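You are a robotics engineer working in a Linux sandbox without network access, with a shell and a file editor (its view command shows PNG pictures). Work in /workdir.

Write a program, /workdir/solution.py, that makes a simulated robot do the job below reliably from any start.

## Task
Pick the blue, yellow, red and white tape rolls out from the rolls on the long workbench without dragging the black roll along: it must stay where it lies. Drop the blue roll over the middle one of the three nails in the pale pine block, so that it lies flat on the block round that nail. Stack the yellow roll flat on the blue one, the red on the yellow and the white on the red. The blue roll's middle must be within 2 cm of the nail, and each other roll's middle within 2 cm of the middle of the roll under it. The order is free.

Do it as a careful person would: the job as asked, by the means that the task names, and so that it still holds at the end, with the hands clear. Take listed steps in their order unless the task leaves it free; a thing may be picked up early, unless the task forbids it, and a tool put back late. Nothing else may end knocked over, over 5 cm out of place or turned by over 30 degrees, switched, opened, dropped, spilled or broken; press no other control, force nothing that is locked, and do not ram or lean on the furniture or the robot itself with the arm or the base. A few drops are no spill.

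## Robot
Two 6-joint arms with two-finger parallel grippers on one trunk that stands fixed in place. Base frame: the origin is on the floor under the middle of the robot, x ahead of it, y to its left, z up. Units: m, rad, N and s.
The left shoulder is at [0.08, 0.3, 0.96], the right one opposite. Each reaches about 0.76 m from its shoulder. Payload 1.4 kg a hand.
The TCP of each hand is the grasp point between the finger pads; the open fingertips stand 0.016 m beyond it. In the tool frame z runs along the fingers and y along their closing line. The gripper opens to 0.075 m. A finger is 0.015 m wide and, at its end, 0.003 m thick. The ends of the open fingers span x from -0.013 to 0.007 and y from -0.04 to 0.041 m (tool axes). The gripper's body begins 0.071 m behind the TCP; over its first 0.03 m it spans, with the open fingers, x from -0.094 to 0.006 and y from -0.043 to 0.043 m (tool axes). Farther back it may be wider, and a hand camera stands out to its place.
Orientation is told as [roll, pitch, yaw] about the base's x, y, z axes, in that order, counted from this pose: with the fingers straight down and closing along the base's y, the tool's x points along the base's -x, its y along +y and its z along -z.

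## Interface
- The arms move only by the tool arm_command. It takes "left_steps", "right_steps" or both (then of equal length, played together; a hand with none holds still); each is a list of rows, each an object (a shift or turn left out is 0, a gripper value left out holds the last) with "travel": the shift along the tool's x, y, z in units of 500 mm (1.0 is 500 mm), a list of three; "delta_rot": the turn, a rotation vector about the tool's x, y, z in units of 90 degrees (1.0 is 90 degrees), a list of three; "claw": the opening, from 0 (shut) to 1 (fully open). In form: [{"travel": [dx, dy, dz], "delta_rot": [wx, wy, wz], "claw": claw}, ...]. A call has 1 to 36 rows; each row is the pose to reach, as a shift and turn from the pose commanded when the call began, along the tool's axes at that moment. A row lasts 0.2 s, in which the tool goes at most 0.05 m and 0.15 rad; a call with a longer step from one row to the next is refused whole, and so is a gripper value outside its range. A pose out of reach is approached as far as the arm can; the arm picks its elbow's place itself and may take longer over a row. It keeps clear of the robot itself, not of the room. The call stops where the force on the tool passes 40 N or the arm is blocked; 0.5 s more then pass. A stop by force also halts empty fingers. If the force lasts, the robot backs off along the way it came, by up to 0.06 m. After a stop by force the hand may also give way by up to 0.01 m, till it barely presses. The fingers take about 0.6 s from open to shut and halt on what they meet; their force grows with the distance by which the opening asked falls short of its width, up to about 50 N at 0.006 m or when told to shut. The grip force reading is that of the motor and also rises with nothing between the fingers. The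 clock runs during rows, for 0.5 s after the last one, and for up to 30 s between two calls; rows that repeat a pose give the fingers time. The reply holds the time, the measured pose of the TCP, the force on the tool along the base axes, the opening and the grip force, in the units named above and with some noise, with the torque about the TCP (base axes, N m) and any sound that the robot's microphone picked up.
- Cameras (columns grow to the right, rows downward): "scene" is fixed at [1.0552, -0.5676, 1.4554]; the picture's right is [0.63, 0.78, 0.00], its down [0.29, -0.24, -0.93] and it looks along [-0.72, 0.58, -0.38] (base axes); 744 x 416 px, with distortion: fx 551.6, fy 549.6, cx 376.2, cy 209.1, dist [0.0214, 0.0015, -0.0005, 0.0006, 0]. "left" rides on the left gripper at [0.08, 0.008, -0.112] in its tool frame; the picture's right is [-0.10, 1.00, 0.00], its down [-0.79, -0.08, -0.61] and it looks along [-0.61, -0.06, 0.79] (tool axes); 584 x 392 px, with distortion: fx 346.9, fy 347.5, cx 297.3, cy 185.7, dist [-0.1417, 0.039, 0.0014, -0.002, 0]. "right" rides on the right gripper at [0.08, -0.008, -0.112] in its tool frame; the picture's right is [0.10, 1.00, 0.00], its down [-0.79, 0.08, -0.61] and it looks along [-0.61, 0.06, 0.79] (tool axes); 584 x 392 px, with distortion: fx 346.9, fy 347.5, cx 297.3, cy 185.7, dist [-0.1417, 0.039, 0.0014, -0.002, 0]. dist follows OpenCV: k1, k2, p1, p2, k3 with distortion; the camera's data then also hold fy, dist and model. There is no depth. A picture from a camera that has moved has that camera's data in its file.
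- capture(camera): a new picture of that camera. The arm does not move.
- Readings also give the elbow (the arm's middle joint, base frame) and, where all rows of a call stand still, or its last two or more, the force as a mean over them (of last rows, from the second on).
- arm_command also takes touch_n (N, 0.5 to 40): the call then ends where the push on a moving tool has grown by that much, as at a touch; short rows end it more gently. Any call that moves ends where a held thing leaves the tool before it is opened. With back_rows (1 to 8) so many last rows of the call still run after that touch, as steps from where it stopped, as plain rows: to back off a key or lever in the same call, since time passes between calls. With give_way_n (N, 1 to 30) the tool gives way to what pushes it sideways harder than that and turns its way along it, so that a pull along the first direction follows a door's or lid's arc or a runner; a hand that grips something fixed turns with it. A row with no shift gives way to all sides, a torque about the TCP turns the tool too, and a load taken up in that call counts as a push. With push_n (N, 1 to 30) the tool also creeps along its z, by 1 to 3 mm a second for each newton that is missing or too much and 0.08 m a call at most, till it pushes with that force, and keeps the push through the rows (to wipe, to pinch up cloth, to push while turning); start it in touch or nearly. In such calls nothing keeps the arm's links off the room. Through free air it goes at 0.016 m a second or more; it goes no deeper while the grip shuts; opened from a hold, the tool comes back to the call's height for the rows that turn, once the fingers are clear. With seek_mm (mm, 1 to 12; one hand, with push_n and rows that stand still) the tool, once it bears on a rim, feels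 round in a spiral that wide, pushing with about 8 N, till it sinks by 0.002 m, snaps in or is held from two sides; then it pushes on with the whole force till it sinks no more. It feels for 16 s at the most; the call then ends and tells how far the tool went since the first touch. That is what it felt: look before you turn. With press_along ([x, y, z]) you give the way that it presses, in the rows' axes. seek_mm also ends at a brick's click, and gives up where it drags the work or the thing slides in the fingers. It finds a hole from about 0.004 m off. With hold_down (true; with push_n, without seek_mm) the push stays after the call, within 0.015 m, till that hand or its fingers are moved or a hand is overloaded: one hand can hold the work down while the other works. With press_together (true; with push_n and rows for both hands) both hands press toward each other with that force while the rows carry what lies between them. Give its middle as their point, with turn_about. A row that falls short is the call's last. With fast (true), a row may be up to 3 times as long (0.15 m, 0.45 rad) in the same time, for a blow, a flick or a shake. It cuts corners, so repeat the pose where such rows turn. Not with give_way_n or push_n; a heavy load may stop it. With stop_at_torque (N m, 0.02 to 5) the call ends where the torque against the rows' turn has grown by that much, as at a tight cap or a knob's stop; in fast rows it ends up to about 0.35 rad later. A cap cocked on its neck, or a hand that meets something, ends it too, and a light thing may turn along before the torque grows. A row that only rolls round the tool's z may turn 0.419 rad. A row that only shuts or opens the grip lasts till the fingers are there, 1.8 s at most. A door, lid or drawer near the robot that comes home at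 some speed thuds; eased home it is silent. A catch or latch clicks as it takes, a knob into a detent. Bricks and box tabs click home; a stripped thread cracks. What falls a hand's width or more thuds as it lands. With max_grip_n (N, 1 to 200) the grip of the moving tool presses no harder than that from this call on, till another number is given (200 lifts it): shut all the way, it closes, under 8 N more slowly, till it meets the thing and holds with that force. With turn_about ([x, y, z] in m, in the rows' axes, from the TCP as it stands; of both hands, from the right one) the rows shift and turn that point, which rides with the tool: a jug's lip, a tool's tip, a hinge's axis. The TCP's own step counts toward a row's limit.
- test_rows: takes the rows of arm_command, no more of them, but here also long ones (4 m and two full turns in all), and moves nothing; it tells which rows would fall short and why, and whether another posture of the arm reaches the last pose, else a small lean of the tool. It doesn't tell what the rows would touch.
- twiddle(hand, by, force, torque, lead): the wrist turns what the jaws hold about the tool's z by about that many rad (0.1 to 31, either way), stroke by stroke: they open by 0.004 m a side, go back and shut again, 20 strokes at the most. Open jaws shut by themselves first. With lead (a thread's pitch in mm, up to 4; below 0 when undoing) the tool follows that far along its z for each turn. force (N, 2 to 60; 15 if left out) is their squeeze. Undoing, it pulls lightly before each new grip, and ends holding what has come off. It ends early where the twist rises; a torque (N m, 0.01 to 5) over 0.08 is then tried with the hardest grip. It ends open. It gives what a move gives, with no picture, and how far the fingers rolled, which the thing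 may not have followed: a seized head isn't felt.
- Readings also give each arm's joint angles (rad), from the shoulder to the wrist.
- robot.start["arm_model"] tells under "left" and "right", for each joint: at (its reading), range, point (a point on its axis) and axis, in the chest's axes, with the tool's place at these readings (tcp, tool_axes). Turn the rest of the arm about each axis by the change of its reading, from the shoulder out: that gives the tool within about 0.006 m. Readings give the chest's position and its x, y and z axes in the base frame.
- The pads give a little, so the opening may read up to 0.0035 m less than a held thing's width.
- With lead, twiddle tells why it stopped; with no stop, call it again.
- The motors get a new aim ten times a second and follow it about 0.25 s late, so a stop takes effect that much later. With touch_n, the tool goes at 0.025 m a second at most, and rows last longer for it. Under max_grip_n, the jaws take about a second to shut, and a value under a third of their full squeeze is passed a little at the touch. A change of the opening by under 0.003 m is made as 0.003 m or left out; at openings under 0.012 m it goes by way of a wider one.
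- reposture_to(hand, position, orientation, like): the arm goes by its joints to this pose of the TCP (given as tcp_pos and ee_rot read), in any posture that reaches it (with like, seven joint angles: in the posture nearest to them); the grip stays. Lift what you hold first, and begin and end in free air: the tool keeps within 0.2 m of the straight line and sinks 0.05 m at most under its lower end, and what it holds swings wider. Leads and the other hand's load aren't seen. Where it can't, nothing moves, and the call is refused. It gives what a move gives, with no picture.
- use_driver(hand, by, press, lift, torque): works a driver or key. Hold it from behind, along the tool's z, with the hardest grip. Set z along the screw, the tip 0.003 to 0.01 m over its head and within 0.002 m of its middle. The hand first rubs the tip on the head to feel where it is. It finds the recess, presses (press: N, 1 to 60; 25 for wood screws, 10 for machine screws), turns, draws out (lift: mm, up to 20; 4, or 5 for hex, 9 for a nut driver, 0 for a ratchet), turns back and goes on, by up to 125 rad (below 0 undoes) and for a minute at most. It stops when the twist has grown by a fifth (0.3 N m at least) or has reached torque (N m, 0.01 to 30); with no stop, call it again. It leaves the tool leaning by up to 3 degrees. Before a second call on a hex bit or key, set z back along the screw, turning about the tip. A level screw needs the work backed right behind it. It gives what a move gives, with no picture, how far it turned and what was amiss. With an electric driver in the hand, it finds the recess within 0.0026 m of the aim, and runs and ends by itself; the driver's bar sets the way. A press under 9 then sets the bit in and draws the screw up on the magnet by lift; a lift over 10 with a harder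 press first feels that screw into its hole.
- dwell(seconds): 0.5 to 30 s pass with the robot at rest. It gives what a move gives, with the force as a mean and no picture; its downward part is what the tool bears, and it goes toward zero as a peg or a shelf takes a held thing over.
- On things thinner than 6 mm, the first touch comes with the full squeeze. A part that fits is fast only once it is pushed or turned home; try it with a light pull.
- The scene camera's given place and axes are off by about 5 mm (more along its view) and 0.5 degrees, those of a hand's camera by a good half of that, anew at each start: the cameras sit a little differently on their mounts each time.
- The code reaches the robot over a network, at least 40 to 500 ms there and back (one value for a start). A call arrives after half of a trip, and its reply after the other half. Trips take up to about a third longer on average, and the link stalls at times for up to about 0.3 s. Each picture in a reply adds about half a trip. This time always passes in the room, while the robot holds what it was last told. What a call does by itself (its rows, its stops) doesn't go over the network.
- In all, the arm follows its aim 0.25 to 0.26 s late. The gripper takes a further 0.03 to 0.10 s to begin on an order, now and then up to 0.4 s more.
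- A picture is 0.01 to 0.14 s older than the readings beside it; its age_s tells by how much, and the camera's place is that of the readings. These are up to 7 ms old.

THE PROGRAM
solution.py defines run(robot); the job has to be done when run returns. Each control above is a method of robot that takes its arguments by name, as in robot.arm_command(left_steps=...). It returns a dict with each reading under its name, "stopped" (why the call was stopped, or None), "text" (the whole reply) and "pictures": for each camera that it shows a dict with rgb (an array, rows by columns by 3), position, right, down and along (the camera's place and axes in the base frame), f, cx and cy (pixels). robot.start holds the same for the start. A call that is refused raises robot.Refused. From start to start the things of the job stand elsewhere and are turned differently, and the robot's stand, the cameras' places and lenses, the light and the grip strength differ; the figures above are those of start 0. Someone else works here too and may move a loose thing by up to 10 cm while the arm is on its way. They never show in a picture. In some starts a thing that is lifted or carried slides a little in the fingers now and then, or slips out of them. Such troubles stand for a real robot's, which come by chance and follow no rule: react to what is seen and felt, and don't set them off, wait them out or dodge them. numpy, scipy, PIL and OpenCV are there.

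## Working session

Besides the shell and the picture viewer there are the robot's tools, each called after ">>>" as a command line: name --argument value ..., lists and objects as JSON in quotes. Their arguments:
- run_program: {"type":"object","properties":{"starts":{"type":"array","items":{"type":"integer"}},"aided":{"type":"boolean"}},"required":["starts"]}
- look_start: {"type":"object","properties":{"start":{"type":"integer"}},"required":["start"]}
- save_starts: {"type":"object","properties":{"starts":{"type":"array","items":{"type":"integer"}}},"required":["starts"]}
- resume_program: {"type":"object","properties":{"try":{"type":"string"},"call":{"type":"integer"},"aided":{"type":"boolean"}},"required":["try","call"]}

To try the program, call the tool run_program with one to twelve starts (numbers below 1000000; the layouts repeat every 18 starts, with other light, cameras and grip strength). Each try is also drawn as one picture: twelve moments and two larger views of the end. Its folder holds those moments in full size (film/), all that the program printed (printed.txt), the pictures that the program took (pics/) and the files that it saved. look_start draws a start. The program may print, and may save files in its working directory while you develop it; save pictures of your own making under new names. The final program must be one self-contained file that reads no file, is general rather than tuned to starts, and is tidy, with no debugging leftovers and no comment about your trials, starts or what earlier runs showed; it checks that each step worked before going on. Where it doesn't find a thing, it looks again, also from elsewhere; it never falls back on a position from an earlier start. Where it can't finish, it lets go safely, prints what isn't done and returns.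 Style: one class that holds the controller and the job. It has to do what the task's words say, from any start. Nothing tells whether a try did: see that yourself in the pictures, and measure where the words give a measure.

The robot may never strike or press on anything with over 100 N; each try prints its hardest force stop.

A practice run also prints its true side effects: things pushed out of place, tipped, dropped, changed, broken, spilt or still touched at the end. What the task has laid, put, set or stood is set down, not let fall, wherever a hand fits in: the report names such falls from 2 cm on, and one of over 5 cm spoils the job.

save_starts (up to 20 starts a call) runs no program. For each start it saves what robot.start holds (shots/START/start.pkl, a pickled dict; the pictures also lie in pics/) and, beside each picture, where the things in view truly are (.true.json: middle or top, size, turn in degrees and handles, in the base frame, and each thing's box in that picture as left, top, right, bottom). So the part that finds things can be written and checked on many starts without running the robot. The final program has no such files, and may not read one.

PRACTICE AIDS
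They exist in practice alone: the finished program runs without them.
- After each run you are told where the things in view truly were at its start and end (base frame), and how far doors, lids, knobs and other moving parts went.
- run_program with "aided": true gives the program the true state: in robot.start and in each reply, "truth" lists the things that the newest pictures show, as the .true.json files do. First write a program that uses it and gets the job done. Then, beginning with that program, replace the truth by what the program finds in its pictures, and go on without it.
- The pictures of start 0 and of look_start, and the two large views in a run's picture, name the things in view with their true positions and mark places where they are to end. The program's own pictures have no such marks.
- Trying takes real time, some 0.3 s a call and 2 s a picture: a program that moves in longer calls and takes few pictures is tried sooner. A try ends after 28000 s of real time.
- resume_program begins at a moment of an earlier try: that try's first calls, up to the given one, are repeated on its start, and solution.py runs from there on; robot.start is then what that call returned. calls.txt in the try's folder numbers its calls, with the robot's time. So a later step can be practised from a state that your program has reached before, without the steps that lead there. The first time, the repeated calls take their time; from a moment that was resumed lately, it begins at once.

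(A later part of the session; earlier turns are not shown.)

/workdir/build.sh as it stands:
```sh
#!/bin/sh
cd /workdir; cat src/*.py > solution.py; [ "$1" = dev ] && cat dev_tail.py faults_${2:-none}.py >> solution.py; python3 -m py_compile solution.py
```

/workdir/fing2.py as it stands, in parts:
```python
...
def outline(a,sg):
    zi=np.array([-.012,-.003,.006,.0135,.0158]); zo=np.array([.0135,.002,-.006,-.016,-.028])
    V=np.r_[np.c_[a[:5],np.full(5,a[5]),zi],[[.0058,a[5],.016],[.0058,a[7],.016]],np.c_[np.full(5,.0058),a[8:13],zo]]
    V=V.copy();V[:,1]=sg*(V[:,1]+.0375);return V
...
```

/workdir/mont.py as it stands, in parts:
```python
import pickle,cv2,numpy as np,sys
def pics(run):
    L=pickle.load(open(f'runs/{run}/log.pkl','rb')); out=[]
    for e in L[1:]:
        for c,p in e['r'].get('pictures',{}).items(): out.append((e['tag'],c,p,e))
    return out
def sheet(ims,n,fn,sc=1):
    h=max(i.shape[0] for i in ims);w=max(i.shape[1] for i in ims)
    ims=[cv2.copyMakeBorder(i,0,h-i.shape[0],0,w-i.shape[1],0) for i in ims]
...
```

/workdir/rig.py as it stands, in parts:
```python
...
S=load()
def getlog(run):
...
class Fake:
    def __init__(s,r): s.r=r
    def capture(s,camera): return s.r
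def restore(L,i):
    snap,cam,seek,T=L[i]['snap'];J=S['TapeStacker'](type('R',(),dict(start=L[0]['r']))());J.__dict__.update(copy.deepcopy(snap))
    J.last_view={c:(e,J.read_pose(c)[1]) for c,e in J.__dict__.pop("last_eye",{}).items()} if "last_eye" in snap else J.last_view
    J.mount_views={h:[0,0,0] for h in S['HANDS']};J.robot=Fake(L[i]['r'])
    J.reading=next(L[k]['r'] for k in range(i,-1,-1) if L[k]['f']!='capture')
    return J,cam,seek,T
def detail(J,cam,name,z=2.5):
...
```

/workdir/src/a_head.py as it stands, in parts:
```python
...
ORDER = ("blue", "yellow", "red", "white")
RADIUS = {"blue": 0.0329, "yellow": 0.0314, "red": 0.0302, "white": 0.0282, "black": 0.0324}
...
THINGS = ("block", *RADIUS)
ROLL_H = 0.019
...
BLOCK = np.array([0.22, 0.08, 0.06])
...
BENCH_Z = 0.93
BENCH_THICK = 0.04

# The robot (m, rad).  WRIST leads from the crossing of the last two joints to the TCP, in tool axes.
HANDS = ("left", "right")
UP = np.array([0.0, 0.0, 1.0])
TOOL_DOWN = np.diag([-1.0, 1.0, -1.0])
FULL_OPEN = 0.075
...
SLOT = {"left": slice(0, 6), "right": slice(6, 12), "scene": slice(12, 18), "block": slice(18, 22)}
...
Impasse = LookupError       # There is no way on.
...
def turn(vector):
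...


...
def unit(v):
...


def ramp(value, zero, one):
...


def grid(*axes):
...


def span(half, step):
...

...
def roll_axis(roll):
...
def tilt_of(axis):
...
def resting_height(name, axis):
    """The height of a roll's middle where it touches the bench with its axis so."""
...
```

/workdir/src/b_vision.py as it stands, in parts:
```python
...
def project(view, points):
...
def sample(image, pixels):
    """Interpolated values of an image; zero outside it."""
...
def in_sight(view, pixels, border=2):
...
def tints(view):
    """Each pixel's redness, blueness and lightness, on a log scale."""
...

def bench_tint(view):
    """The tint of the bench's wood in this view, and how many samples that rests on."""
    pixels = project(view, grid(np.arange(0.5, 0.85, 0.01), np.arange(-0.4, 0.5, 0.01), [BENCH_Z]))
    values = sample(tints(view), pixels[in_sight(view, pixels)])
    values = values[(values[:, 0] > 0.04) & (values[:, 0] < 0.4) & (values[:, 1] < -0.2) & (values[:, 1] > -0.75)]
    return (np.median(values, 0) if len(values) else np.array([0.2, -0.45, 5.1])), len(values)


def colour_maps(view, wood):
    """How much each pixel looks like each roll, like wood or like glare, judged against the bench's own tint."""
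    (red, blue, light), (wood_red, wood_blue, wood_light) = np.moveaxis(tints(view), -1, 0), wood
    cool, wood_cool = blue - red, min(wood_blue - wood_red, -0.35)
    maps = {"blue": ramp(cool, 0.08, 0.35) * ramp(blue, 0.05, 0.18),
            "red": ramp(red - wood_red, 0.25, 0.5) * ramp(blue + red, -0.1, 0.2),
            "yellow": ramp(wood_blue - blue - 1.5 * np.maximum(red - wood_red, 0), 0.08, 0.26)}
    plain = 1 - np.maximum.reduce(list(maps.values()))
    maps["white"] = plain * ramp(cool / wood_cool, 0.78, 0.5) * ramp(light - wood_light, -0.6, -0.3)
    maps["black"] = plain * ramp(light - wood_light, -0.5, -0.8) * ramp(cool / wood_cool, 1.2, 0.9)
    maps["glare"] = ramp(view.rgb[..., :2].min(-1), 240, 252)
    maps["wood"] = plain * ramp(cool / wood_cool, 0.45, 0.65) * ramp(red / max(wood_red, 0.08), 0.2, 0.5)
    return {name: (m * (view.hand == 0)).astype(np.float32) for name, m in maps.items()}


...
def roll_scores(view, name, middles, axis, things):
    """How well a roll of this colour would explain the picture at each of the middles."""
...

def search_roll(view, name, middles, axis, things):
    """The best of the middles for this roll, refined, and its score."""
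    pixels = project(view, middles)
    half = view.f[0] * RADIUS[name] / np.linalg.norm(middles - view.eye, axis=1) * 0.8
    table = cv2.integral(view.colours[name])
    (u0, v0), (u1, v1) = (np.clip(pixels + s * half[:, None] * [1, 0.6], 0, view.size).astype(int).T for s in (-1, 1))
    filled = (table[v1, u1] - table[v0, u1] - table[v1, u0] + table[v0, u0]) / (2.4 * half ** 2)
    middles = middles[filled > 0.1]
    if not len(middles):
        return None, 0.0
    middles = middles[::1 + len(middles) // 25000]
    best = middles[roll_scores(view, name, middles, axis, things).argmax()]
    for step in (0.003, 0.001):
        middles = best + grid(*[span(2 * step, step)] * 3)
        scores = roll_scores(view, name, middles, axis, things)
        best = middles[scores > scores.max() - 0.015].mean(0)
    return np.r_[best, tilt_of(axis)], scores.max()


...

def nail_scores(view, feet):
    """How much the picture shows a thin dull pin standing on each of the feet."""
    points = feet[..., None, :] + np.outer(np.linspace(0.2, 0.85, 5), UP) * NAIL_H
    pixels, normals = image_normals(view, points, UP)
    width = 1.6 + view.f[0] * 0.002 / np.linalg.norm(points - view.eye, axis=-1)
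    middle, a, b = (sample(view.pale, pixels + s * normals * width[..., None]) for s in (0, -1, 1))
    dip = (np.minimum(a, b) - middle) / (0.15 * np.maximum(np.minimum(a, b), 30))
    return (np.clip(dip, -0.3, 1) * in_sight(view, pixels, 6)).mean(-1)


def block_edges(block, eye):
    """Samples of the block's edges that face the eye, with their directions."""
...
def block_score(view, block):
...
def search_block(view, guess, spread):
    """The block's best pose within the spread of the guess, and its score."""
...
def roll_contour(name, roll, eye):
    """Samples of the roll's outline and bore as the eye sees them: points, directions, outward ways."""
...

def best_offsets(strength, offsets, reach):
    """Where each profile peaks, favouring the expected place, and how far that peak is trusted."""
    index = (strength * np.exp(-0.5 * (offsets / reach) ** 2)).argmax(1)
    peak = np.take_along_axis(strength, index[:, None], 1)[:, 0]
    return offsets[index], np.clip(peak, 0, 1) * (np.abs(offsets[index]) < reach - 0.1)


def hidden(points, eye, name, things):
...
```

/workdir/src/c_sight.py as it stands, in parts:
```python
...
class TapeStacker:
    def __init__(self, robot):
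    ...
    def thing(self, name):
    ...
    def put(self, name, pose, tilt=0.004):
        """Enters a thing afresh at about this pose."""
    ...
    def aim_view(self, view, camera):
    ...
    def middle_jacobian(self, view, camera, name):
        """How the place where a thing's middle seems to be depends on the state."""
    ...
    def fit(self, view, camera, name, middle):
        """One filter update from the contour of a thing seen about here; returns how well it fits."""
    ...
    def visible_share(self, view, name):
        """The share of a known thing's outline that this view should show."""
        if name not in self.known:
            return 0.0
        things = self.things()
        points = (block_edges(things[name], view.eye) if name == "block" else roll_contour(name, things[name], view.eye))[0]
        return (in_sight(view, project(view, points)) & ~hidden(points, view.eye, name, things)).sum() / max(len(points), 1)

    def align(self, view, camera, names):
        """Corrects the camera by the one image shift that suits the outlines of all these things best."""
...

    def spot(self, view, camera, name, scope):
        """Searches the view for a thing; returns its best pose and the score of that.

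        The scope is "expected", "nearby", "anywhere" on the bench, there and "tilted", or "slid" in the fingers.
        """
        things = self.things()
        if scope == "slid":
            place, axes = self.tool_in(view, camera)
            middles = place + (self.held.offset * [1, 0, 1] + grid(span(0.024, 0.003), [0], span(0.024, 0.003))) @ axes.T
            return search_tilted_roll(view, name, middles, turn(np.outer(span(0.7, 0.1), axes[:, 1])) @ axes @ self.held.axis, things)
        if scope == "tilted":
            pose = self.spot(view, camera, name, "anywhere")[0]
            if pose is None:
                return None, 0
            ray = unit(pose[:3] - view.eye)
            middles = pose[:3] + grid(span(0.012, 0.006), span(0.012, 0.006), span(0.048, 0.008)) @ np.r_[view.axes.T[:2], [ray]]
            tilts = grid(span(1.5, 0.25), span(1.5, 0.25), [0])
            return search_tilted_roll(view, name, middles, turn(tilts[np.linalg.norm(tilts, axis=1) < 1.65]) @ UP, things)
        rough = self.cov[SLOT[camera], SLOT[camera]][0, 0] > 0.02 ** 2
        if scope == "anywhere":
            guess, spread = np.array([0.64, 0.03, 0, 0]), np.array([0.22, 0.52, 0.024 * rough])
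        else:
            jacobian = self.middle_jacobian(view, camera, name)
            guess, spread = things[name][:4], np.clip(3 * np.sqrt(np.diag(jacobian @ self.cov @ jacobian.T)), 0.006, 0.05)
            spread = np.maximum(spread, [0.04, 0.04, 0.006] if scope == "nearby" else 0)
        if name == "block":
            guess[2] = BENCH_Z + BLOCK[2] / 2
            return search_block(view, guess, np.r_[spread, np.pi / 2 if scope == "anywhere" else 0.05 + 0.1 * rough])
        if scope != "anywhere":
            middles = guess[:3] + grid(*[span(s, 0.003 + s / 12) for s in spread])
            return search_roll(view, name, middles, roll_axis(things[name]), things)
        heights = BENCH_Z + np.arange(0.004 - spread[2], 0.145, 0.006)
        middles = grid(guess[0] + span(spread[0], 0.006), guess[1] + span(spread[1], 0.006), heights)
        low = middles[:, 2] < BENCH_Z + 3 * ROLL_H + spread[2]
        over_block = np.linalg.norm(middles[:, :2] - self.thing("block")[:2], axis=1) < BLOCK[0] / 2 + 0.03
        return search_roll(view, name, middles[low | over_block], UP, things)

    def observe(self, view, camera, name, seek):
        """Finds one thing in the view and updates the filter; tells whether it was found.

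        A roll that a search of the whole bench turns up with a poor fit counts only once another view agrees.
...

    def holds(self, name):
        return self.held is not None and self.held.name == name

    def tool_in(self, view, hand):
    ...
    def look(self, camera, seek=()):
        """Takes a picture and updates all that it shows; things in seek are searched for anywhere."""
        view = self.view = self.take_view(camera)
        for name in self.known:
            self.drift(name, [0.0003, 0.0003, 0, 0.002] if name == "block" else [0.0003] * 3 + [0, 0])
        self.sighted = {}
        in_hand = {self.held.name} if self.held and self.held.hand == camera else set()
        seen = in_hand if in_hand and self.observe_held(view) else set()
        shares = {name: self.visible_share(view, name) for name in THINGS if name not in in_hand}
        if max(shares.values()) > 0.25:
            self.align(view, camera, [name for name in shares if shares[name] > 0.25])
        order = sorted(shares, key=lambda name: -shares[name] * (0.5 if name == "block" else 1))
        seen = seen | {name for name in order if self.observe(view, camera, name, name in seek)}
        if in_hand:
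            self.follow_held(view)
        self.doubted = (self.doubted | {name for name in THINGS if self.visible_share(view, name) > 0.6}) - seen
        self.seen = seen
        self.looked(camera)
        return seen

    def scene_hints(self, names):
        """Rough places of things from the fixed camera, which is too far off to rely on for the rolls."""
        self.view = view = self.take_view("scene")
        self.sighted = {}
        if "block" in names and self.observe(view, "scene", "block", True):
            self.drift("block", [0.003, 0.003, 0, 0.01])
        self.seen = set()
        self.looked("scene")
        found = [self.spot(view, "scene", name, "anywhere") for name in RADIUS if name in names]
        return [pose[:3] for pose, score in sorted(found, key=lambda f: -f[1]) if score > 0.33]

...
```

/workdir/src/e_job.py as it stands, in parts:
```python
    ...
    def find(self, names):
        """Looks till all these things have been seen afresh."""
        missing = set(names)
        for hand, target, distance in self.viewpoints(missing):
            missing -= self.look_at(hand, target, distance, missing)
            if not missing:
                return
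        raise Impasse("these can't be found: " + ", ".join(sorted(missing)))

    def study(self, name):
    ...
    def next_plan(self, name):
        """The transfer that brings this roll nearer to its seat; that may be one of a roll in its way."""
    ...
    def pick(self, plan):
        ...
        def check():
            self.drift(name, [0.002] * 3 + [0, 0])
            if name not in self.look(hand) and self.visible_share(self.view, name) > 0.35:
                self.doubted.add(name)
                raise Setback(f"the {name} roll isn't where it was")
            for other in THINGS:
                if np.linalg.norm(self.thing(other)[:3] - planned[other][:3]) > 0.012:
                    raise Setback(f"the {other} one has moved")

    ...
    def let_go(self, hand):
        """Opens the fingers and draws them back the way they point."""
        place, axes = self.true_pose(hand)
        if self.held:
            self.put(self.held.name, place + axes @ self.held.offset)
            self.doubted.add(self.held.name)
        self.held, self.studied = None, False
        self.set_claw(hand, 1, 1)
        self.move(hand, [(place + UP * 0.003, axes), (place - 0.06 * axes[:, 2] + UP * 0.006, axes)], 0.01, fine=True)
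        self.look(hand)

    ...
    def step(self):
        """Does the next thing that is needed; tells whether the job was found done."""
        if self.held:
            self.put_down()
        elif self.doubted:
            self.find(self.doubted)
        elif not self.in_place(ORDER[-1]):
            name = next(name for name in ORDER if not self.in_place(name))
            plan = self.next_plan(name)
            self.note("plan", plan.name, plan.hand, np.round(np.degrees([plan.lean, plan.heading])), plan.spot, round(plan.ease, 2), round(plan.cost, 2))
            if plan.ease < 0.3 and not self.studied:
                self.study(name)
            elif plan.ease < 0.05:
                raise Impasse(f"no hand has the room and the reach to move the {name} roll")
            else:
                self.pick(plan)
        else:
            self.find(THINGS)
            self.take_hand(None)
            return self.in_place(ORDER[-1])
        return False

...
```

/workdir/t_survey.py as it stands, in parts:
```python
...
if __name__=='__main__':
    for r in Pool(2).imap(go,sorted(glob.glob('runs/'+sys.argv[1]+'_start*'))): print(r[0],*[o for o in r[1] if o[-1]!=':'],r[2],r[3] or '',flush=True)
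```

```bash
cd /workdir && python3 - <<'E'
p='src/b_vision.py';s=open(p).read()
a=s.index('def bench_tint');b=s.index('    cool, wood_cool =')
s=s[:a]+'''def bench_tint(view):
    """The tint of the bench's wood in this view, and how many samples that rests on."""
    pixels = project(view, grid(np.arange(0.5, 0.85, 0.01), np.arange(-0.4, 0.5, 0.01), [BENCH_Z]))
    pixels = pixels[in_sight(view, pixels)]
    values, peaks = sample(tints(view), pixels), sample(view.rgb, pixels).max(-1)
    wooden = (np.abs(values - WOOD_TINT) < [0.4, 0.35, 1.5]).all(1)
    if not wooden.any():
        return WOOD_TINT, 0
    unclipped = wooden & (peaks <= max(250, np.percentile(peaks[wooden], 20)))
    return np.median(values[unclipped], 0), wooden.sum()


def colour_maps(view, wood):
    """How much each pixel looks like each roll, like wood or like glare, judged against the bench's own tint."""
    cast = wood - np.clip(wood, WOOD_TINT - WOOD_SPREAD, WOOD_TINT + WOOD_SPREAD)
    (red, blue, light), (wood_red, wood_blue, wood_light) = np.moveaxis(tints(view) - cast, -1, 0), wood - cast
'''+s[b:]
s=s.replace("cool, wood_cool = blue - red, min(wood_blue - wood_red, -0.35)","cool, wood_cool = blue - red, wood_blue - wood_red")
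s=s.replace("ramp(red / max(wood_red, 0.08), 0.2, 0.5)","ramp(red / wood_red, 0.2, 0.5)")
a=s.index('def search_roll');b=s.index('def nail_scores')
s=s[:a]+'''def search_roll(view, name, middles, axis, things, count=1):
    """The best few of the middles for this roll, apart in the picture: each as a refined pose with its score."""
    pixels = project(view, middles)
    half = view.f[0] * RADIUS[name] / np.linalg.norm(middles - view.eye, axis=1) * 0.8
    table = cv2.integral(view.colours[name])
    (u0, v0), (u1, v1) = (np.clip(pixels + s * half[:, None] * [1, 0.6], 0, view.size).astype(int).T for s in (-1, 1))
    filled = (table[v1, u1] - table[v0, u1] - table[v1, u0] + table[v0, u0]) / (2.4 * half ** 2)
    likely = np.flatnonzero(filled > 0.1)
    likely = likely[::1 + len(likely) // 25000]
    likely = likely[np.argsort(-roll_scores(view, name, middles[likely], axis, things))]
    found = []
    while len(likely) and len(found) < count:
        best = middles[likely[0]]
        for step in (0.003, 0.001):
            near = best + grid(*[span(2 * step, step)] * 3)
            scores = roll_scores(view, name, near, axis, things)
            best = near[scores > scores.max() - 0.015].mean(0)
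        found.append((np.r_[best, tilt_of(axis)], scores.max()))
        likely = likely[np.linalg.norm(pixels[likely] - pixels[likely[0]], axis=1) > half[likely[0]]]
    return found


def search_tilted_roll(view, name, middles, axes, things):
    """Like search_roll, for the one best pose among these middles and axes."""
    scores = np.array([roll_scores(view, name, middles, axis, things)
                       - (middles[:, 2] < resting_height(name, axis) - 0.007) for axis in axes])
    found = [pair for i in scores.max(1).argsort()[-4:]
             for pair in search_roll(view, name, middles[[scores[i].argmax()]], axes[i], things)]
    return sorted(found, key=lambda pair: pair[1])[-1:]


'''+s[b:]
open(p,'w').write(s)

p='src/a_head.py';s=open(p).read()
s=s.replace("BENCH_THICK = 0.04\n","""BENCH_THICK = 0.04

# The tint of the bench's wood, and how far that may stray before it counts as a camera's colour cast.
WOOD_TINT = np.array([0.2, -0.44, 5.2])
WOOD_SPREAD = np.array([0.05, 0.05, np.inf])
""")
open(p,'w').write(s)

p='src/c_sight.py';s=open(p).read()
a=s.index('    def spot(');b=s.index('    def holds(')
s=s[:a]+'''    def spot(self, view, camera, name, scope):
        """Searches the view for a thing; returns its likely poses, each with a score.

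        The scope is "unmoved", "expected", "nearby", "anywhere" on the bench, there and "tilted",
        or "slid" in the fingers.
        """
        things = self.things()
        if scope == "unmoved":
            return [(things[name], 1)]
        if scope == "slid":
            place, axes = self.tool_in(view, camera)
            offsets = self.held.offset * [1, 0, 1] + grid(span(0.024, 0.003), [0], span(0.024, 0.003))
            tilts = turn(np.outer(span(0.7, 0.1), axes[:, 1]))
            return search_tilted_roll(view, name, place + offsets @ axes.T, tilts @ axes @ self.held.axis, things)
        if scope == "tilted":
            tilts = grid(span(1.5, 0.25), span(1.5, 0.25), [0])
            axes = turn(tilts[np.linalg.norm(tilts, axis=1) < 1.65]) @ UP
            offsets = grid(span(0.012, 0.006), span(0.012, 0.006), span(0.048, 0.008))
            return [pair for pose, _ in self.spot(view, camera, name, "anywhere")[:2] for pair in search_tilted_roll(
                view, name, pose[:3] + offsets @ np.r_[view.axes.T[:2], [unit(pose[:3] - view.eye)]], axes, things)]
        rough = self.cov[SLOT[camera], SLOT[camera]][0, 0] > 0.02 ** 2
        if scope == "anywhere":
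            guess, spread = np.array([0.64, 0.03, 0, 0]), np.array([0.22, 0.52, 0.024 * rough])
        else:
            jacobian = self.middle_jacobian(view, camera, name)
            guess, spread = things[name][:4], 3 * np.sqrt(np.diag(jacobian @ self.cov @ jacobian.T))
            spread = np.clip(spread, [0.04, 0.04, 0.006] if scope == "nearby" else 0.006, 0.05)
        if name == "block":
            guess[2] = BENCH_Z + BLOCK[2] / 2
            return [search_block(view, guess, np.r_[spread, np.pi / 2 if scope == "anywhere" else 0.05 + 0.1 * rough])]
        if scope != "anywhere":
            middles = guess[:3] + grid(*[span(s, 0.003 + s / 12) for s in spread])
            return search_roll(view, name, middles, roll_axis(things[name]), things)
        heights = BENCH_Z + np.arange(0.004 - spread[2], 0.145, 0.006)
        middles = grid(guess[0] + span(spread[0], 0.006), guess[1] + span(spread[1], 0.006), heights)
        low = middles[:, 2] < BENCH_Z + 3 * ROLL_H + spread[2]
        over_block = np.linalg.norm(middles[:, :2] - self.thing("block")[:2], axis=1) < BLOCK[0] / 2 + 0.03
        return search_roll(view, name, middles[low | over_block], UP, things, 3)

    def observe(self, view, camera, name, seek):
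        """Finds one thing in the view and updates the filter; tells whether it was found.

        A roll that a search of the whole bench turns up with a poor fit counts only once another view agrees.
        """
        share, is_roll, held = self.visible_share(view, name), name != "block", self.holds(name)
        seek = seek and (share > 0.35 or name not in self.known - self.doubted - self.unproven)
        faint, fair, good = (0.4, 0.62, 0.7) if is_roll else (0.25, 0.4, 0.55)
        scopes = {"unmoved": share > 0.25, "expected": share > 0.25, "nearby": is_roll and not held and share > 0.4,
                  "anywhere": seek, "tilted": is_roll and seek and name in self.known, "slid": held and share > 0.5}
        before = best = self.state, self.cov, self.known
        best_quality, best_scope = 0, None

        def go_back(to):
            self.state, self.cov, self.known = (part.copy() for part in to)
            self.aim_view(view, camera)

        for scope in filter(scopes.get, scopes):
            afresh = scope not in ("unmoved", "expected")
            go_back(before)
            for pose, score in self.spot(view, camera, name, scope):
                self.sighted.setdefault(name, []).append([scope[0], round(score, 2), round(share, 2), pose, None])
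                if score < ((0.22 if is_roll else 1) if afresh else 0.1 + 0.3 * share):
                    continue
                go_back(before)
                if afresh:
                    self.put(name, pose, 0.1 if held or np.linalg.norm(pose[3:]) > 0.1 else 0.004)
                quality = self.fit(view, camera, name, pose[:3])
                self.sighted[name][-1][-1] = quality
                if afresh:
                    shown = self.visible_share(view, name) > (0.35 if is_roll else 0.6)
                    sound = shown and quality > max(fair, best_quality + (0 if scope == best_scope else 0.15))
                else:
                    sound = quality > max(faint, best_quality + 0.04)
                if sound and (is_roll or block_score(view, self.thing(name)) > (1 if afresh else 0.5 * share)):
                    best, best_quality, best_scope = (self.state, self.cov, self.known), quality, scope
            if best_quality > (good if scope == "unmoved" or seek else fair - 0.04):
                break
        go_back(best)
        if is_roll and best_scope in ("anywhere", "tilted") and best_quality < 0.82:
            self.unproven.add(name)
        elif best_quality > fair:
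            self.unproven.discard(name)
        return best_quality > 0 and name not in self.unproven

'''+s[b:]
s=s.replace('''found = [self.spot(view, "scene", name, "anywhere") for name in RADIUS if name in names]''','''found = [pair for name in RADIUS if name in names for pair in self.spot(view, "scene", name, "anywhere")[:1]]''')
open(p,'w').write(s)

p='src/e_job.py';s=open(p).read()
s=s.replace('''        """Looks till all these things have been seen afresh."""''','''        """Looks till all these things have been seen afresh; a roll that stays hidden is left for later."""''')
s=s.replace('''        raise Impasse("these can't be found: " + ", ".join(sorted(missing)))
''','''        if "block" in missing:
            raise Impasse("the block can't be found")
        self.known -= missing & set(ORDER)
        self.doubted -= missing
''')
s=s.replace('''            for other in THINGS:
                if np.linalg''','''            for other in planned.keys() - {"bench"}:
                if np.linalg''')
s=s.replace('''            self.doubted.add(self.held.name)
        self.held,''','''            self.doubted |= {self.held.name} | set(THINGS) - self.known
        self.held,''')
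s=s.replace('''            plan = self.next_plan(name)
''','''            if name not in self.known:
                raise Impasse(f"the {name} roll can't be found")
            plan = self.next_plan(name)
''')
open(p,'w').write(s)
E
cat lib.py | head -30
python3 - <<'E'
s=open('/workdir/rig.py').read()
if 'CAST' not in s:
    s=s.replace("""    def __init__(s,r): s.r=r
""","""    def __init__(s,r):
        s.r=r
        if os.environ.get('CAST'):
            g=np.exp(np.array(eval(os.environ['CAST'])));s.r=dict(r,pictures={c:dict(p,rgb=np.clip(p['rgb']*g,0,255).astype(np.uint8)) for c,p in r['pictures'].items()})
""")
    s=s.replace("    J.mount_views=","    if os.environ.get('CAST'): g=np.array(eval(os.environ['CAST']));J.wood={c:w+[g[0]-g[1],g[2]-g[1],g[1]] for c,w in J.wood.items()}\n    J.mount_views=")
    open('/workdir/rig.py','w').write(s)
E
time python3 t_survey.py '01[0-6]'
```

```text
import glob,pickle,numpy as np,cv2,time
np.set_printoptions(suppress=True,linewidth=170)
def load(parts='*'):
    ns={}
    exec(compile(''.join(open(f).read() for f in sorted(glob.glob(f'/workdir/src/{parts}_*.py'))),'/workdir/solution.py','exec'),ns)
    return ns
def overlay(S,J,view):
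    im=np.clip(view.rgb[...,::-1],0,255).astype(np.uint8).copy(); im[view.hand>0]=im[view.hand>0]//2+[0,0,40]
    th=J.things()
    for n in th:
        P=S['match_contour'](view,n,th,2)[0]
        for u in S['project'](view,P): cv2.circle(im,tuple(np.round(u*16).astype(int).tolist()),10,(0,255,0) if n in J.seen else (255,0,255),-1,cv2.LINE_AA,4)
    return im
COL={.072:'blue',.068:'yellow',.066:'red',.061:'white',.071:'black'}
def truth(T):
    o={}
    for t in T:
        if t['name']=='tape roll': o.setdefault(COL.get(t['size'][1],'?'),np.array(t['centre']))
        if t['name']=='pine block': o['block']=np.r_[t['centre'],np.radians(t['yaw'])]
    return o
010_start0 5:red34! 7:red34! 10:red94  
010_start16 5:bla81!,red35! 7:bla76,red33! 10:red96  
010_start3 5:red33! 7:red58! 10:red95  
011_start1 5:yel81!,bla81!,red33! 7:yel80,bla81,red82! 10:red97  
011_start2 5:yel0!,whi70!,bla75!,red35! 7:yel0!,bla73,whi70,red44! 10:yel91,red98  
011_start4 5:bla81!,red31! 7:bla81,red34! 10:red93  
011_start5 5:red28! 7:red32! 10:red90  [('black', array([0.623, 0.123, 0.939])), ('block', array([ 0.618, -0.118,  0.96 ])), ('red', array([0.655, 0.058, 0.939]))]
011_start6 5:red46! 7:red47! 10:red98  
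011_start7 5:bla77!,red0! 7:bla81,red46! 10:red95  
012_start10 5:bla77!,red36! 7:bla82,red55! 10:red96  
012_start11 5:red31! 7:red61! 10:red0! 12:red0! 16:red46! 19:red0! 22:red0! 25:red0! 28:red0! 31:red0! 34:red36! 37:red96  
012_start12 5:red27! 7:red43! 10:red91  [('red', array([0.601, 0.056, 0.939]))]
012_start13 5:red0! 7:red46! 10:red97  
012_start14 5:red32! 7:red68! 10:red95  
012_start15 5:red32! 7:red0! 10:red0! 12:red89  
012_start17 5:red27! 7:red0! 10:red96  
012_start2 5:red35! 7:red51! 10:red97  
012_start5 5:red26! 7:red31! 10:red95  
012_start8 5:bla77!,red64! 7:bla78,red88  [('red', array([0.793, 0.318, 0.947]))]
012_start9 5:bla80!,red34! 7:bla79,red32! 10:red95  
013_start1001 5:red33! 7:red45! 10:red0! 12:red0! 16:red48! 19:red0! 22:red36! 25:red48! 28:red0! 31:red0! 34:red37! 37:red98  
013_start108 5:red34! 7:red47! 10:red95  
013_start2002 5:bla79!,red34! 7:bla76,red57! 10:red94  
013_start3003 5:bla0!,red29! 7:bla77!,red32! 10:bla0!,red0! 12:bla78,red92  
014_start10031 5:bla75!,red0! 7:bla76,red35! 10:red0! 12:red97  [('red', array([0.654, 0.055, 0.939]))]
014_start11010 5:bla79!,red34! 7:bla79,red43! 10:red92  
014_start250000 5:red34! 7:red41! 10:red97  
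014_start4016 5:bla78!,red35! 7:bla67,red36! 10:red96  [('black', array([0.612, 0.127, 0.939]))]
014_start5017 5:bla81!,red31! 7:bla81,red33! 10:red92  
014_start54321 5:bla78!,red33! 7:bla74,red32! 10:red96  
014_start6006 5:bla79!,red26! 7:bla78,red33! 10:red89  
014_start7007 5:bla75!,red37! 7:bla74,red51! 10:red93  [('red', array([0.653, 0.066, 0.941]))]
014_start777 5:red32! 7:red36! 10:red97  
014_start8116 5:bla81!,red30! 7:bla79,red36! 10:red97  
014_start9010 5:yel95!,bla0!,red75! 7:yel92,bla78!,red78! 10:bla63!,red57! 12:bla77!,red92 16:bla72! MISSING {'black'} [('red', array([0.59 , 0.216, 0.945])), ('block', array([0.54 , 0.035, 0.96 ]))]
014_start99999 5:bla80!,red35! 7:bla77,red47! 10:red95  
015_start101 5:red49! 7:red56! 10:red0! 12:red0! 16:red45! 19:red0! 22:red29! 25:red44! 28:red0! 31:red0! 34:red35! 37:red96  
015_start102 5:red27! 7:red42! 10:red90  [('red', array([0.605, 0.056, 0.939]))]
015_start103 5:bla0!,red29! 7:bla84,red31! 10:red97  
015_start104 5:bla81!,red39! 7:bla82,red55! 10:red95  
015_start105 5:bla79!,red35! 7:bla79,red47! 10:red95  
015_start106 5:bla81!,red33! 7:bla78,red34! 10:red95  
015_start8116 5:bla80!,red31! 7:bla80,red37! 10:red95  
015_start9010 5:yel94!,whi80!,bla0!,red37! 7:yel94,bla79!,whi67,red71! 10:bla88,red0! 12:red96  
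016_start40 5:red26! 7:red33! 10:red94  
016_start41 5:bla80!,red32! 7:bla81,red36! 10:red90  
016_start42 5:red0! 7:red56! 10:red97  
016_start43 5:bla75!,red34! 7:bla73,red34! 10:red94  
016_start44 5:red35! 7:red72! 10:red95  
016_start45 5:red32! 7:red30! 10:red97  
016_start46 5:red34! 7:red47! 10:red94  
016_start47 5:bla80!,red34! 7:bla82,red34! 10:red0! 12:red34! 16:red34! 19:red42! 22:red36! 25:red0! 28:red0! 31:red0! 34:red38! 37:red97  
016_start48 5:red25! 7:red34! 10:red0! 12:red50! 16:red31! 19:red54! 22:red67! 25:red98  [('white', array([0.551, 0.044, 0.94 ]))]
016_start49 5:yel93!,bla0!,red47! 7:yel86,bla77!,red34! 10:bla81,red96  
016_start50 5:bla81!,red37! 7:bla80,red60! 10:red95  
016_start51 5:bla79!,red34! 7:bla79,red49! 10:red95  
real	1m54.829s
user	3m35.686s
sys	0m8.588s
```

```bash
cd /workdir && cat > t_s1.py <<'E'
from rig import *
ims=[]
for a in sys.argv[1:]:
    run,name,n=a.split(':');L=getlog(run)
    idx=[i for i,e in enumerate(L) if 'snap' in e and e['snap'][1]!='scene'][:int(n)]
    J,cam,seek,T=restore(L,idx[0]);seen=set()
    for i in idx:
        cam=L[i]['snap'][1];J.mount=L[i]['snap'][0]['mount'];J.robot=Fake(L[i]['r']);J.reading=next(L[k]['r'] for k in range(i,-1,-1) if L[k]['f']!='capture')
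        seen|=J.look(cam,set(S['THINGS'])-seen)
        print(run,i,' '.join(n[:3]+('' if n in J.seen else '!')+':'+','.join(f"{x[0]}{x[1]*100:.0f}/{x[2]*100:.0f}/{(x[4] or 0)*100:.0f}" for x in X) for n,X in J.sighted.items()),np.round(J.thing(name),3),'%.2f'%J.visible_share(J.view,name))
        if name in J.known: ims.append(detail(J,cam,name,1.5))
sheet(ims,3,'pics/m.png',.7)
E
python3 t_s1.py 012_start8:red:2 014_start9010:red:4 016_start44:red:2 012_start14:red:2
```

```text
012_start8 5 blo:u100/89/52,e142/89/52,a142/89/51 blu:a88/0/97,a-9/0/0,a-9/0/0 yel:a63/0/89,a17/0/0,a-1/0/0 red!:a45/0/44,a32/0/65,a8/0/0 whi:a68/0/95,a0/0/0,a-0/0/0 bla!:a33/0/78,a19/0/0,a2/0/0 [ 0.763  0.258  0.939 -0.     0.   ] 0.40
012_start8 7 blu:u100/88/94 bla:u100/69/79 whi:u100/55/96 yel:u100/45/91 red:u100/32/11,e-0/32/0,a32/32/40,a28/32/66,a5/32/0,t60/32/76,t32/32/88 blo:u100/65/62 [ 0.791  0.319  0.947 -0.036  0.285] 0.39
014_start9010 5 blo:a156/0/51 blu:a69/0/90,a-2/0/0,a-6/0/0 yel!:a31/0/95,a18/0/0,a5/0/0 red!:a26/0/34,a28/0/76,a22/0/0 whi:a26/0/83,a-0/0/0,a-1/0/0 bla!:a7/0/0,a-4/0/0,a-12/0/0 [0.6   0.214 0.939 0.    0.   ] 0.41
014_start9010 7 blu:u100/100/91 whi:u100/80/70 blo:u100/73/49,e136/73/49 red!:a47/18/45,a26/18/38,a22/18/0,t76/18/79,t44/18/70 yel:a71/0/93,a1/0/0,a11/0/0 bla!:a36/0/36,a43/0/79,a19/0/0 [0.763 0.36  0.952 0.011 0.464] 0.77
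014_start9010 10 red!:u100/51/43,e40/51/49,n40/51/58,a21/51/0,a16/51/0,a5/51/0,t21/51/0,t17/51/0 whi:u100/66/25,e45/66/70 blu:u100/47/79 blo!:u100/96/16,e143/96/19 yel:u100/34/86 bla!:a12/24/0,a4/24/0,a10/24/0,t37/24/63 [0.777 0.355 0.951 0.018 0.461] 1.00
014_start9010 12 blu:u100/100/75 red:u100/93/22,e17/93/0,n19/93/0,a46/93/51,a48/93/92,a32/93/33 whi:u100/72/65,e25/72/0 yel:u100/51/90 blo:u100/39/33,e30/39/33 bla!:a28/0/61,a29/0/45,a28/0/78 [ 0.597  0.216  0.943  0.001 -0.   ] 0.55
016_start44 5 blo:u100/94/65 blu:a98/0/94,a-30/0/0,a-32/0/0 yel:a36/0/91,a-15/0/0,a-3/0/0 red!:a25/0/35,a24/0/31,a-2/0/0 whi:a51/0/94,a13/0/0,a-2/0/0 bla:a46/0/84,a5/0/0,a-2/0/0 [0. 0. 0. 0. 0.] 0.00
016_start44 7 blu:u100/100/93 bla:u100/69/83 whi:u100/55/93 blo:u100/67/71 yel:u100/37/90 red!:a47/0/44,a31/0/72,a20/0/0 [0. 0. 0. 0. 0.] 0.00
012_start14 5 blo:u100/84/70 blu:a100/0/93,a-18/0/0,a-23/0/0 yel:a66/0/93,a12/0/0,a-3/0/0 red!:a28/0/32,a16/0/0,a13/0/0 whi:a74/0/94,a28/0/46,a4/0/0 bla:a39/0/84,a20/0/0,a8/0/0 [0. 0. 0. 0. 0.] 0.00
012_start14 7 blu:u100/100/94 bla:u100/65/87 whi:u100/56/95 blo:u100/100/60 yel:u100/45/95 red!:a48/0/45,a31/0/69,a19/0/0 [0.764 0.314 0.942 0.    0.   ] 0.37
```

View /workdir/pics/m.png

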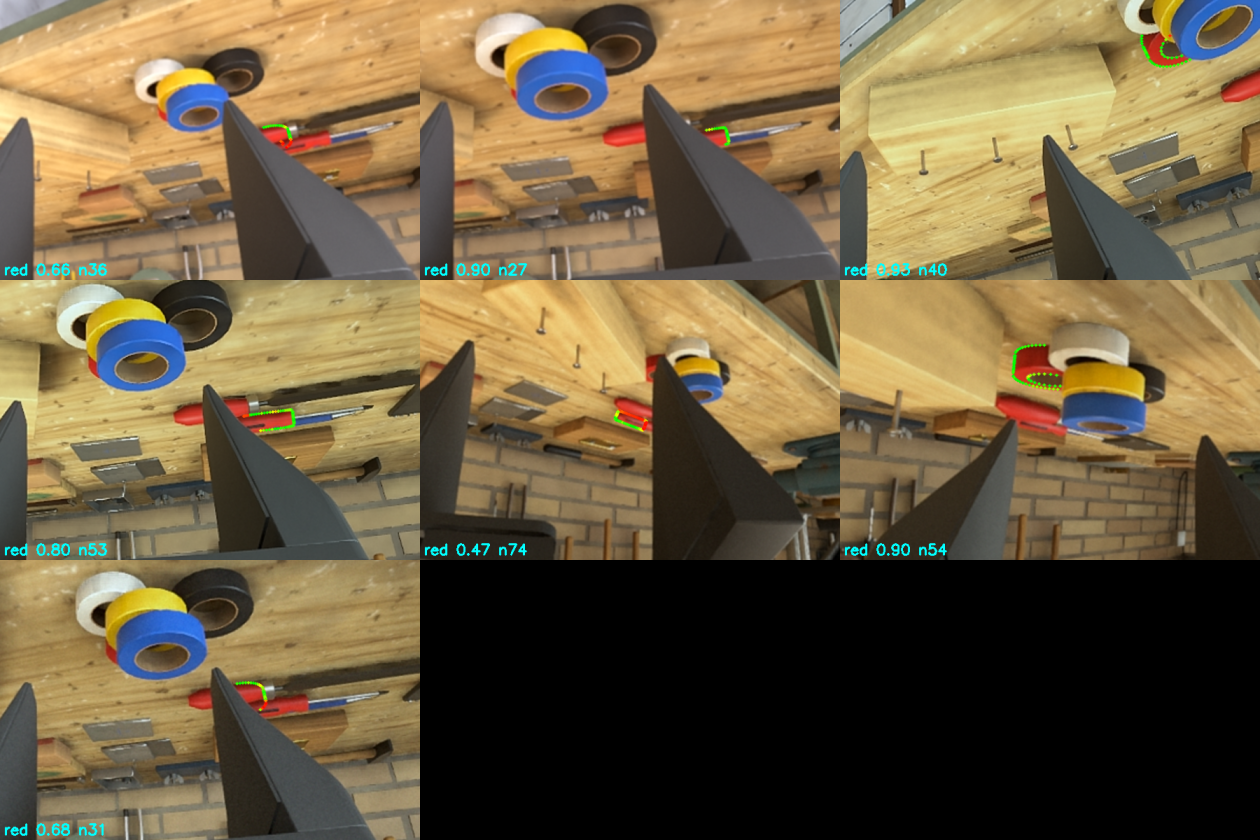

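```bash
cd /workdir && python3 - <<'E'
p='src/c_sight.py';s=open(p).read()
s=s.replace('''        things = self.things()
        points = (block_edges(things[name], view.eye) if name == "block" else roll_contour(name, things[name], view.eye))[0]
        return (in_sight(view, project(view, points)) & ~hidden(points, view.eye, name, things)).sum() / max(len(points), 1)
''','''        points = outline(name, self.thing(name), view.eye)
        shown = in_sight(view, project(view, points)) & ~hidden(points, view.eye, name, self.things())
        return shown.sum() / max(len(points), 1)

    def telling(self, view, name, wide):
        """Whether the view shows enough of a thing that is found afresh to tell it from clutter.

        After a wide search that takes a roll which is clear of the fingers and isn't seen edge on.
        """
        thing, share = self.thing(name), self.visible_share(view, name)
        if name == "block":
            return share > 0.6 and block_score(view, thing) > 1
        framed = in_sight(view, project(view, outline(name, thing, view.eye))).mean()
        steep = abs(unit(view.eye - thing[:3]) @ roll_axis(thing))
        return share > 0.35 and (not wide or (framed > 0.75 and steep > 0.18))
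''')
s=s.replace('''            afresh = scope not in ("unmoved", "expected")
''','''            afresh, wide = scope not in ("unmoved", "expected"), scope in ("anywhere", "tilted")
''')
s=s.replace('''                    shown = self.visible_share(view, name) > (0.35 if is_roll else 0.6)
                    sound = shown and quality > max(fair, best_quality + (0 if scope == best_scope else 0.15))
                else:
                    sound = quality > max(faint, best_quality + 0.04)
                if sound and (is_roll or block_score(view, self.thing(name)) > (1 if afresh else 0.5 * share)):
                    best, best_quality, best_scope = (self.state, self.cov, self.known), quality, scope
''','''                    sound = quality > max(fair, best_quality + 0.15 * (scope != best_scope))
                    sound = sound and self.telling(view, name, wide)
                else:
                    sound = quality > max(fair if name in self.unproven else faint, best_quality + 0.04)
                    sound = sound and (is_roll or block_score(view, self.thing(name)) > 0.5 * share)
                if sound:
                    best, best_quality, best_scope = (self.state, self.cov, self.known), quality, scope
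''')
s=s.replace('''        elif best_quality > fair:
            self.unproven.discard(name)
''','''        elif best_scope:
            self.unproven.discard(name)
''')
s=s.replace('''        if max(shares.values()) > 0.25:
            self.align(view, camera, [name for name in shares if shares[name] > 0.25])
        order = sorted(shares, key=lambda name: -shares[name] * (0.5 if name == "block" else 1))
''','''        landmarks = [name for name in shares if shares[name] > 0.25 and name not in self.unproven]
        if landmarks:
            self.align(view, camera, landmarks)
        order = sorted(shares, key=lambda name: (name in self.unproven, -shares[name] / (1 + (name == "block"))))
''')
s=s.replace('''"nearby": is_roll and not held and share > 0.4,''','''"nearby": is_roll and not held and share > 0.4 and name not in self.unproven,''')
open(p,'w').write(s)
p='src/b_vision.py';s=open(p).read()
s=s.replace('''def best_offsets(''','''def outline(name, thing, eye):
    return (block_edges(thing, eye) if name == "block" else roll_contour(name, thing, eye))[0]


def best_offsets(''')
open(p,'w').write(s)
s=open('t_survey.py').read()
s=s.replace("print(r[0],*[o for o in r[1] if o[-1]!=':'],r[2],r[3] or '',flush=True)","print(r[0],*[o for o in r[1] if o[-1]!=':'],r[2],r[3] or '',flush=True) if len(sys.argv)>2 or r[2] or r[3] or sum(o[-1]!=':' for o in r[1])>4 else 0").replace(">.008]",">.012]")
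open('t_survey.py','w').write(s)
E
time python3 t_survey.py '01[0-6]'; for c in "[-.2,0,.1]" "[.15,-.05,-.2]"; do echo CAST $c; CAST=$c python3 t_survey.py '01[46]'; done
```

```text
012_start11 5:red31! 7:red61! 10:red0! 12:red0! 16:red46! 19:red0! 22:red0! 25:red0! 28:red0! 31:red0! 34:red36! 37:red96  
013_start1001 5:red33! 7:red45! 10:red0! 12:red0! 16:red48! 19:red0! 22:red36! 25:red48! 28:red0! 31:red0! 34:red37! 37:red98  
014_start4016 5:bla78!,red35! 7:red36!,bla65 10:red96  [('black', array([0.612, 0.127, 0.939]))]
015_start101 5:red49! 7:red56! 10:red0! 12:red0! 16:red45! 19:red0! 22:red29! 25:red44! 28:red0! 31:red0! 34:red35! 37:red96  
016_start47 5:bla80!,red34! 7:red34!,bla82 10:red0! 12:red33! 16:red33! 19:red42! 22:red36! 25:red0! 28:red0! 31:red0! 34:red38! 37:red96  
016_start48 5:red25! 7:red34! 10:red0! 12:red50! 16:red31! 19:red54! 22:red67! 25:red98  [('white', array([0.551, 0.044, 0.94 ]))]
CAST [-.2,0,.1]
014_start4016 5:red37!,bla80! 7:red38!,bla68 10:red97  [('black', array([0.613, 0.127, 0.939]))]
016_start47 5:red34!,bla81! 7:red34!,bla82 10:red0! 12:red32! 16:red30! 19:red42! 22:red35! 25:red0! 28:red0! 31:red0! 34:red39! 37:red97  
016_start48 5:red25! 7:red32! 10:red89  [('white', array([0.551, 0.044, 0.94 ]))]
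CAST [.15,-.05,-.2]
014_start4016 5:bla77!,red35! 7:bla66,red34! 10:red87  [('black', array([0.613, 0.128, 0.939]))]
016_start47 5:bla76!,red36! 7:bla80,red32! 10:red0! 12:red37! 16:red34! 19:red44! 22:red32! 25:red0! 28:red0! 31:red0! 34:red37! 37:red95  
016_start48 5:red31! 7:red35! 10:red0! 12:red52! 16:red27! 19:red55! 22:red71! 25:red95  [('white', array([0.55 , 0.044, 0.939]))]
real	1m40.734s
user	3m8.280s
sys	0m7.288s
```

```bash
cd /workdir && (time timeout 560 python3 t_look.py true '01[01]') 2>&1 | grep -v "^$\|user\|sys"; mv src src_new; cp -r old/src_016 src; timeout 280 python3 t_look.py true '01[01]'; rm -rf src; mv src_new src
```

```text
dt 0.24
block 281 unseen 19 unseen60 4 gross 0 err [1.5 2.6] q [0.27 0.33 0.4  0.5 ]
blue 298 unseen 0 unseen60 0 gross 0 err [0.7 2.8] q [0.59 0.68 0.81 0.89]
yellow 330 unseen 1 unseen60 0 gross 0 err [0.8 2. ] q [0.61 0.72 0.84 0.89]
red 313 unseen 1 unseen60 0 gross 7 err [0.7 2.4] q [0.57 0.68 0.81 0.9 ]
white 420 unseen 2 unseen60 2 gross 0 err [0.7 2.3] q [0.64 0.67 0.75 0.83]
black 417 unseen 7 unseen60 5 gross 4 err [1.2 3.1] q [0.6  0.65 0.76 0.81]
real	1m18.104s
dt 0.24
block 280 unseen 18 unseen60 4 gross 0 err [1.5 2.6] q [0.27 0.33 0.4  0.5 ]
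blue 297 unseen 0 unseen60 0 gross 0 err [0.7 2.7] q [0.59 0.68 0.81 0.89]
yellow 329 unseen 0 unseen60 0 gross 0 err [0.8 2. ] q [0.61 0.72 0.84 0.89]
red 313 unseen 1 unseen60 0 gross 6 err [0.7 2.4] q [0.57 0.68 0.81 0.9 ]
white 420 unseen 0 unseen60 0 gross 0 err [0.7 2.3] q [0.64 0.68 0.75 0.83]
black 413 unseen 2 unseen60 1 gross 5 err [1.2 3.1] q [0.6  0.65 0.76 0.81]
```

```bash
cd /workdir && cat > faults_mix.py <<'E'
def FAULTS(rng):
    out = []
    for n in ORDER:
        k = rng.integers(4); a = rng.uniform(0, 7); r = rng.uniform(0.02, 0.1)
        if k == 0: out.append(('moved', n, round(rng.uniform(-.05, .03), 3), round(rng.choice([-1, 1]) * rng.uniform(.05, .09), 3)))
        if k == 1: out.append(('slide', n, round(rng.uniform(0, .008), 3), round(rng.uniform(-.25, .25), 2)))
        if k == 2: out.append(('block', n, round(r * np.cos(a) * .4, 3), round(r * np.sin(a), 3)))
    print('FAULTS', out)
    return out
E
./build.sh dev mix; cat summ.py
```

```text
import sys,glob,re,os,numpy as np
for d in sorted(glob.glob('runs/'+sys.argv[1]+'*')):
    N=open(d+'/notes.txt').read().splitlines()
    plans=[l.split() for l in N if '] plan ' in l]
    print(d[5:],int(d.split('start')[1])%18,' '.join(p[2][0]+p[3][0].upper()+('' if 'None' in p else '*') for p in plans),'|',' ; '.join(l.replace('SETBACK ','')[:80] for l in N if 'SETBACK' in l))
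```

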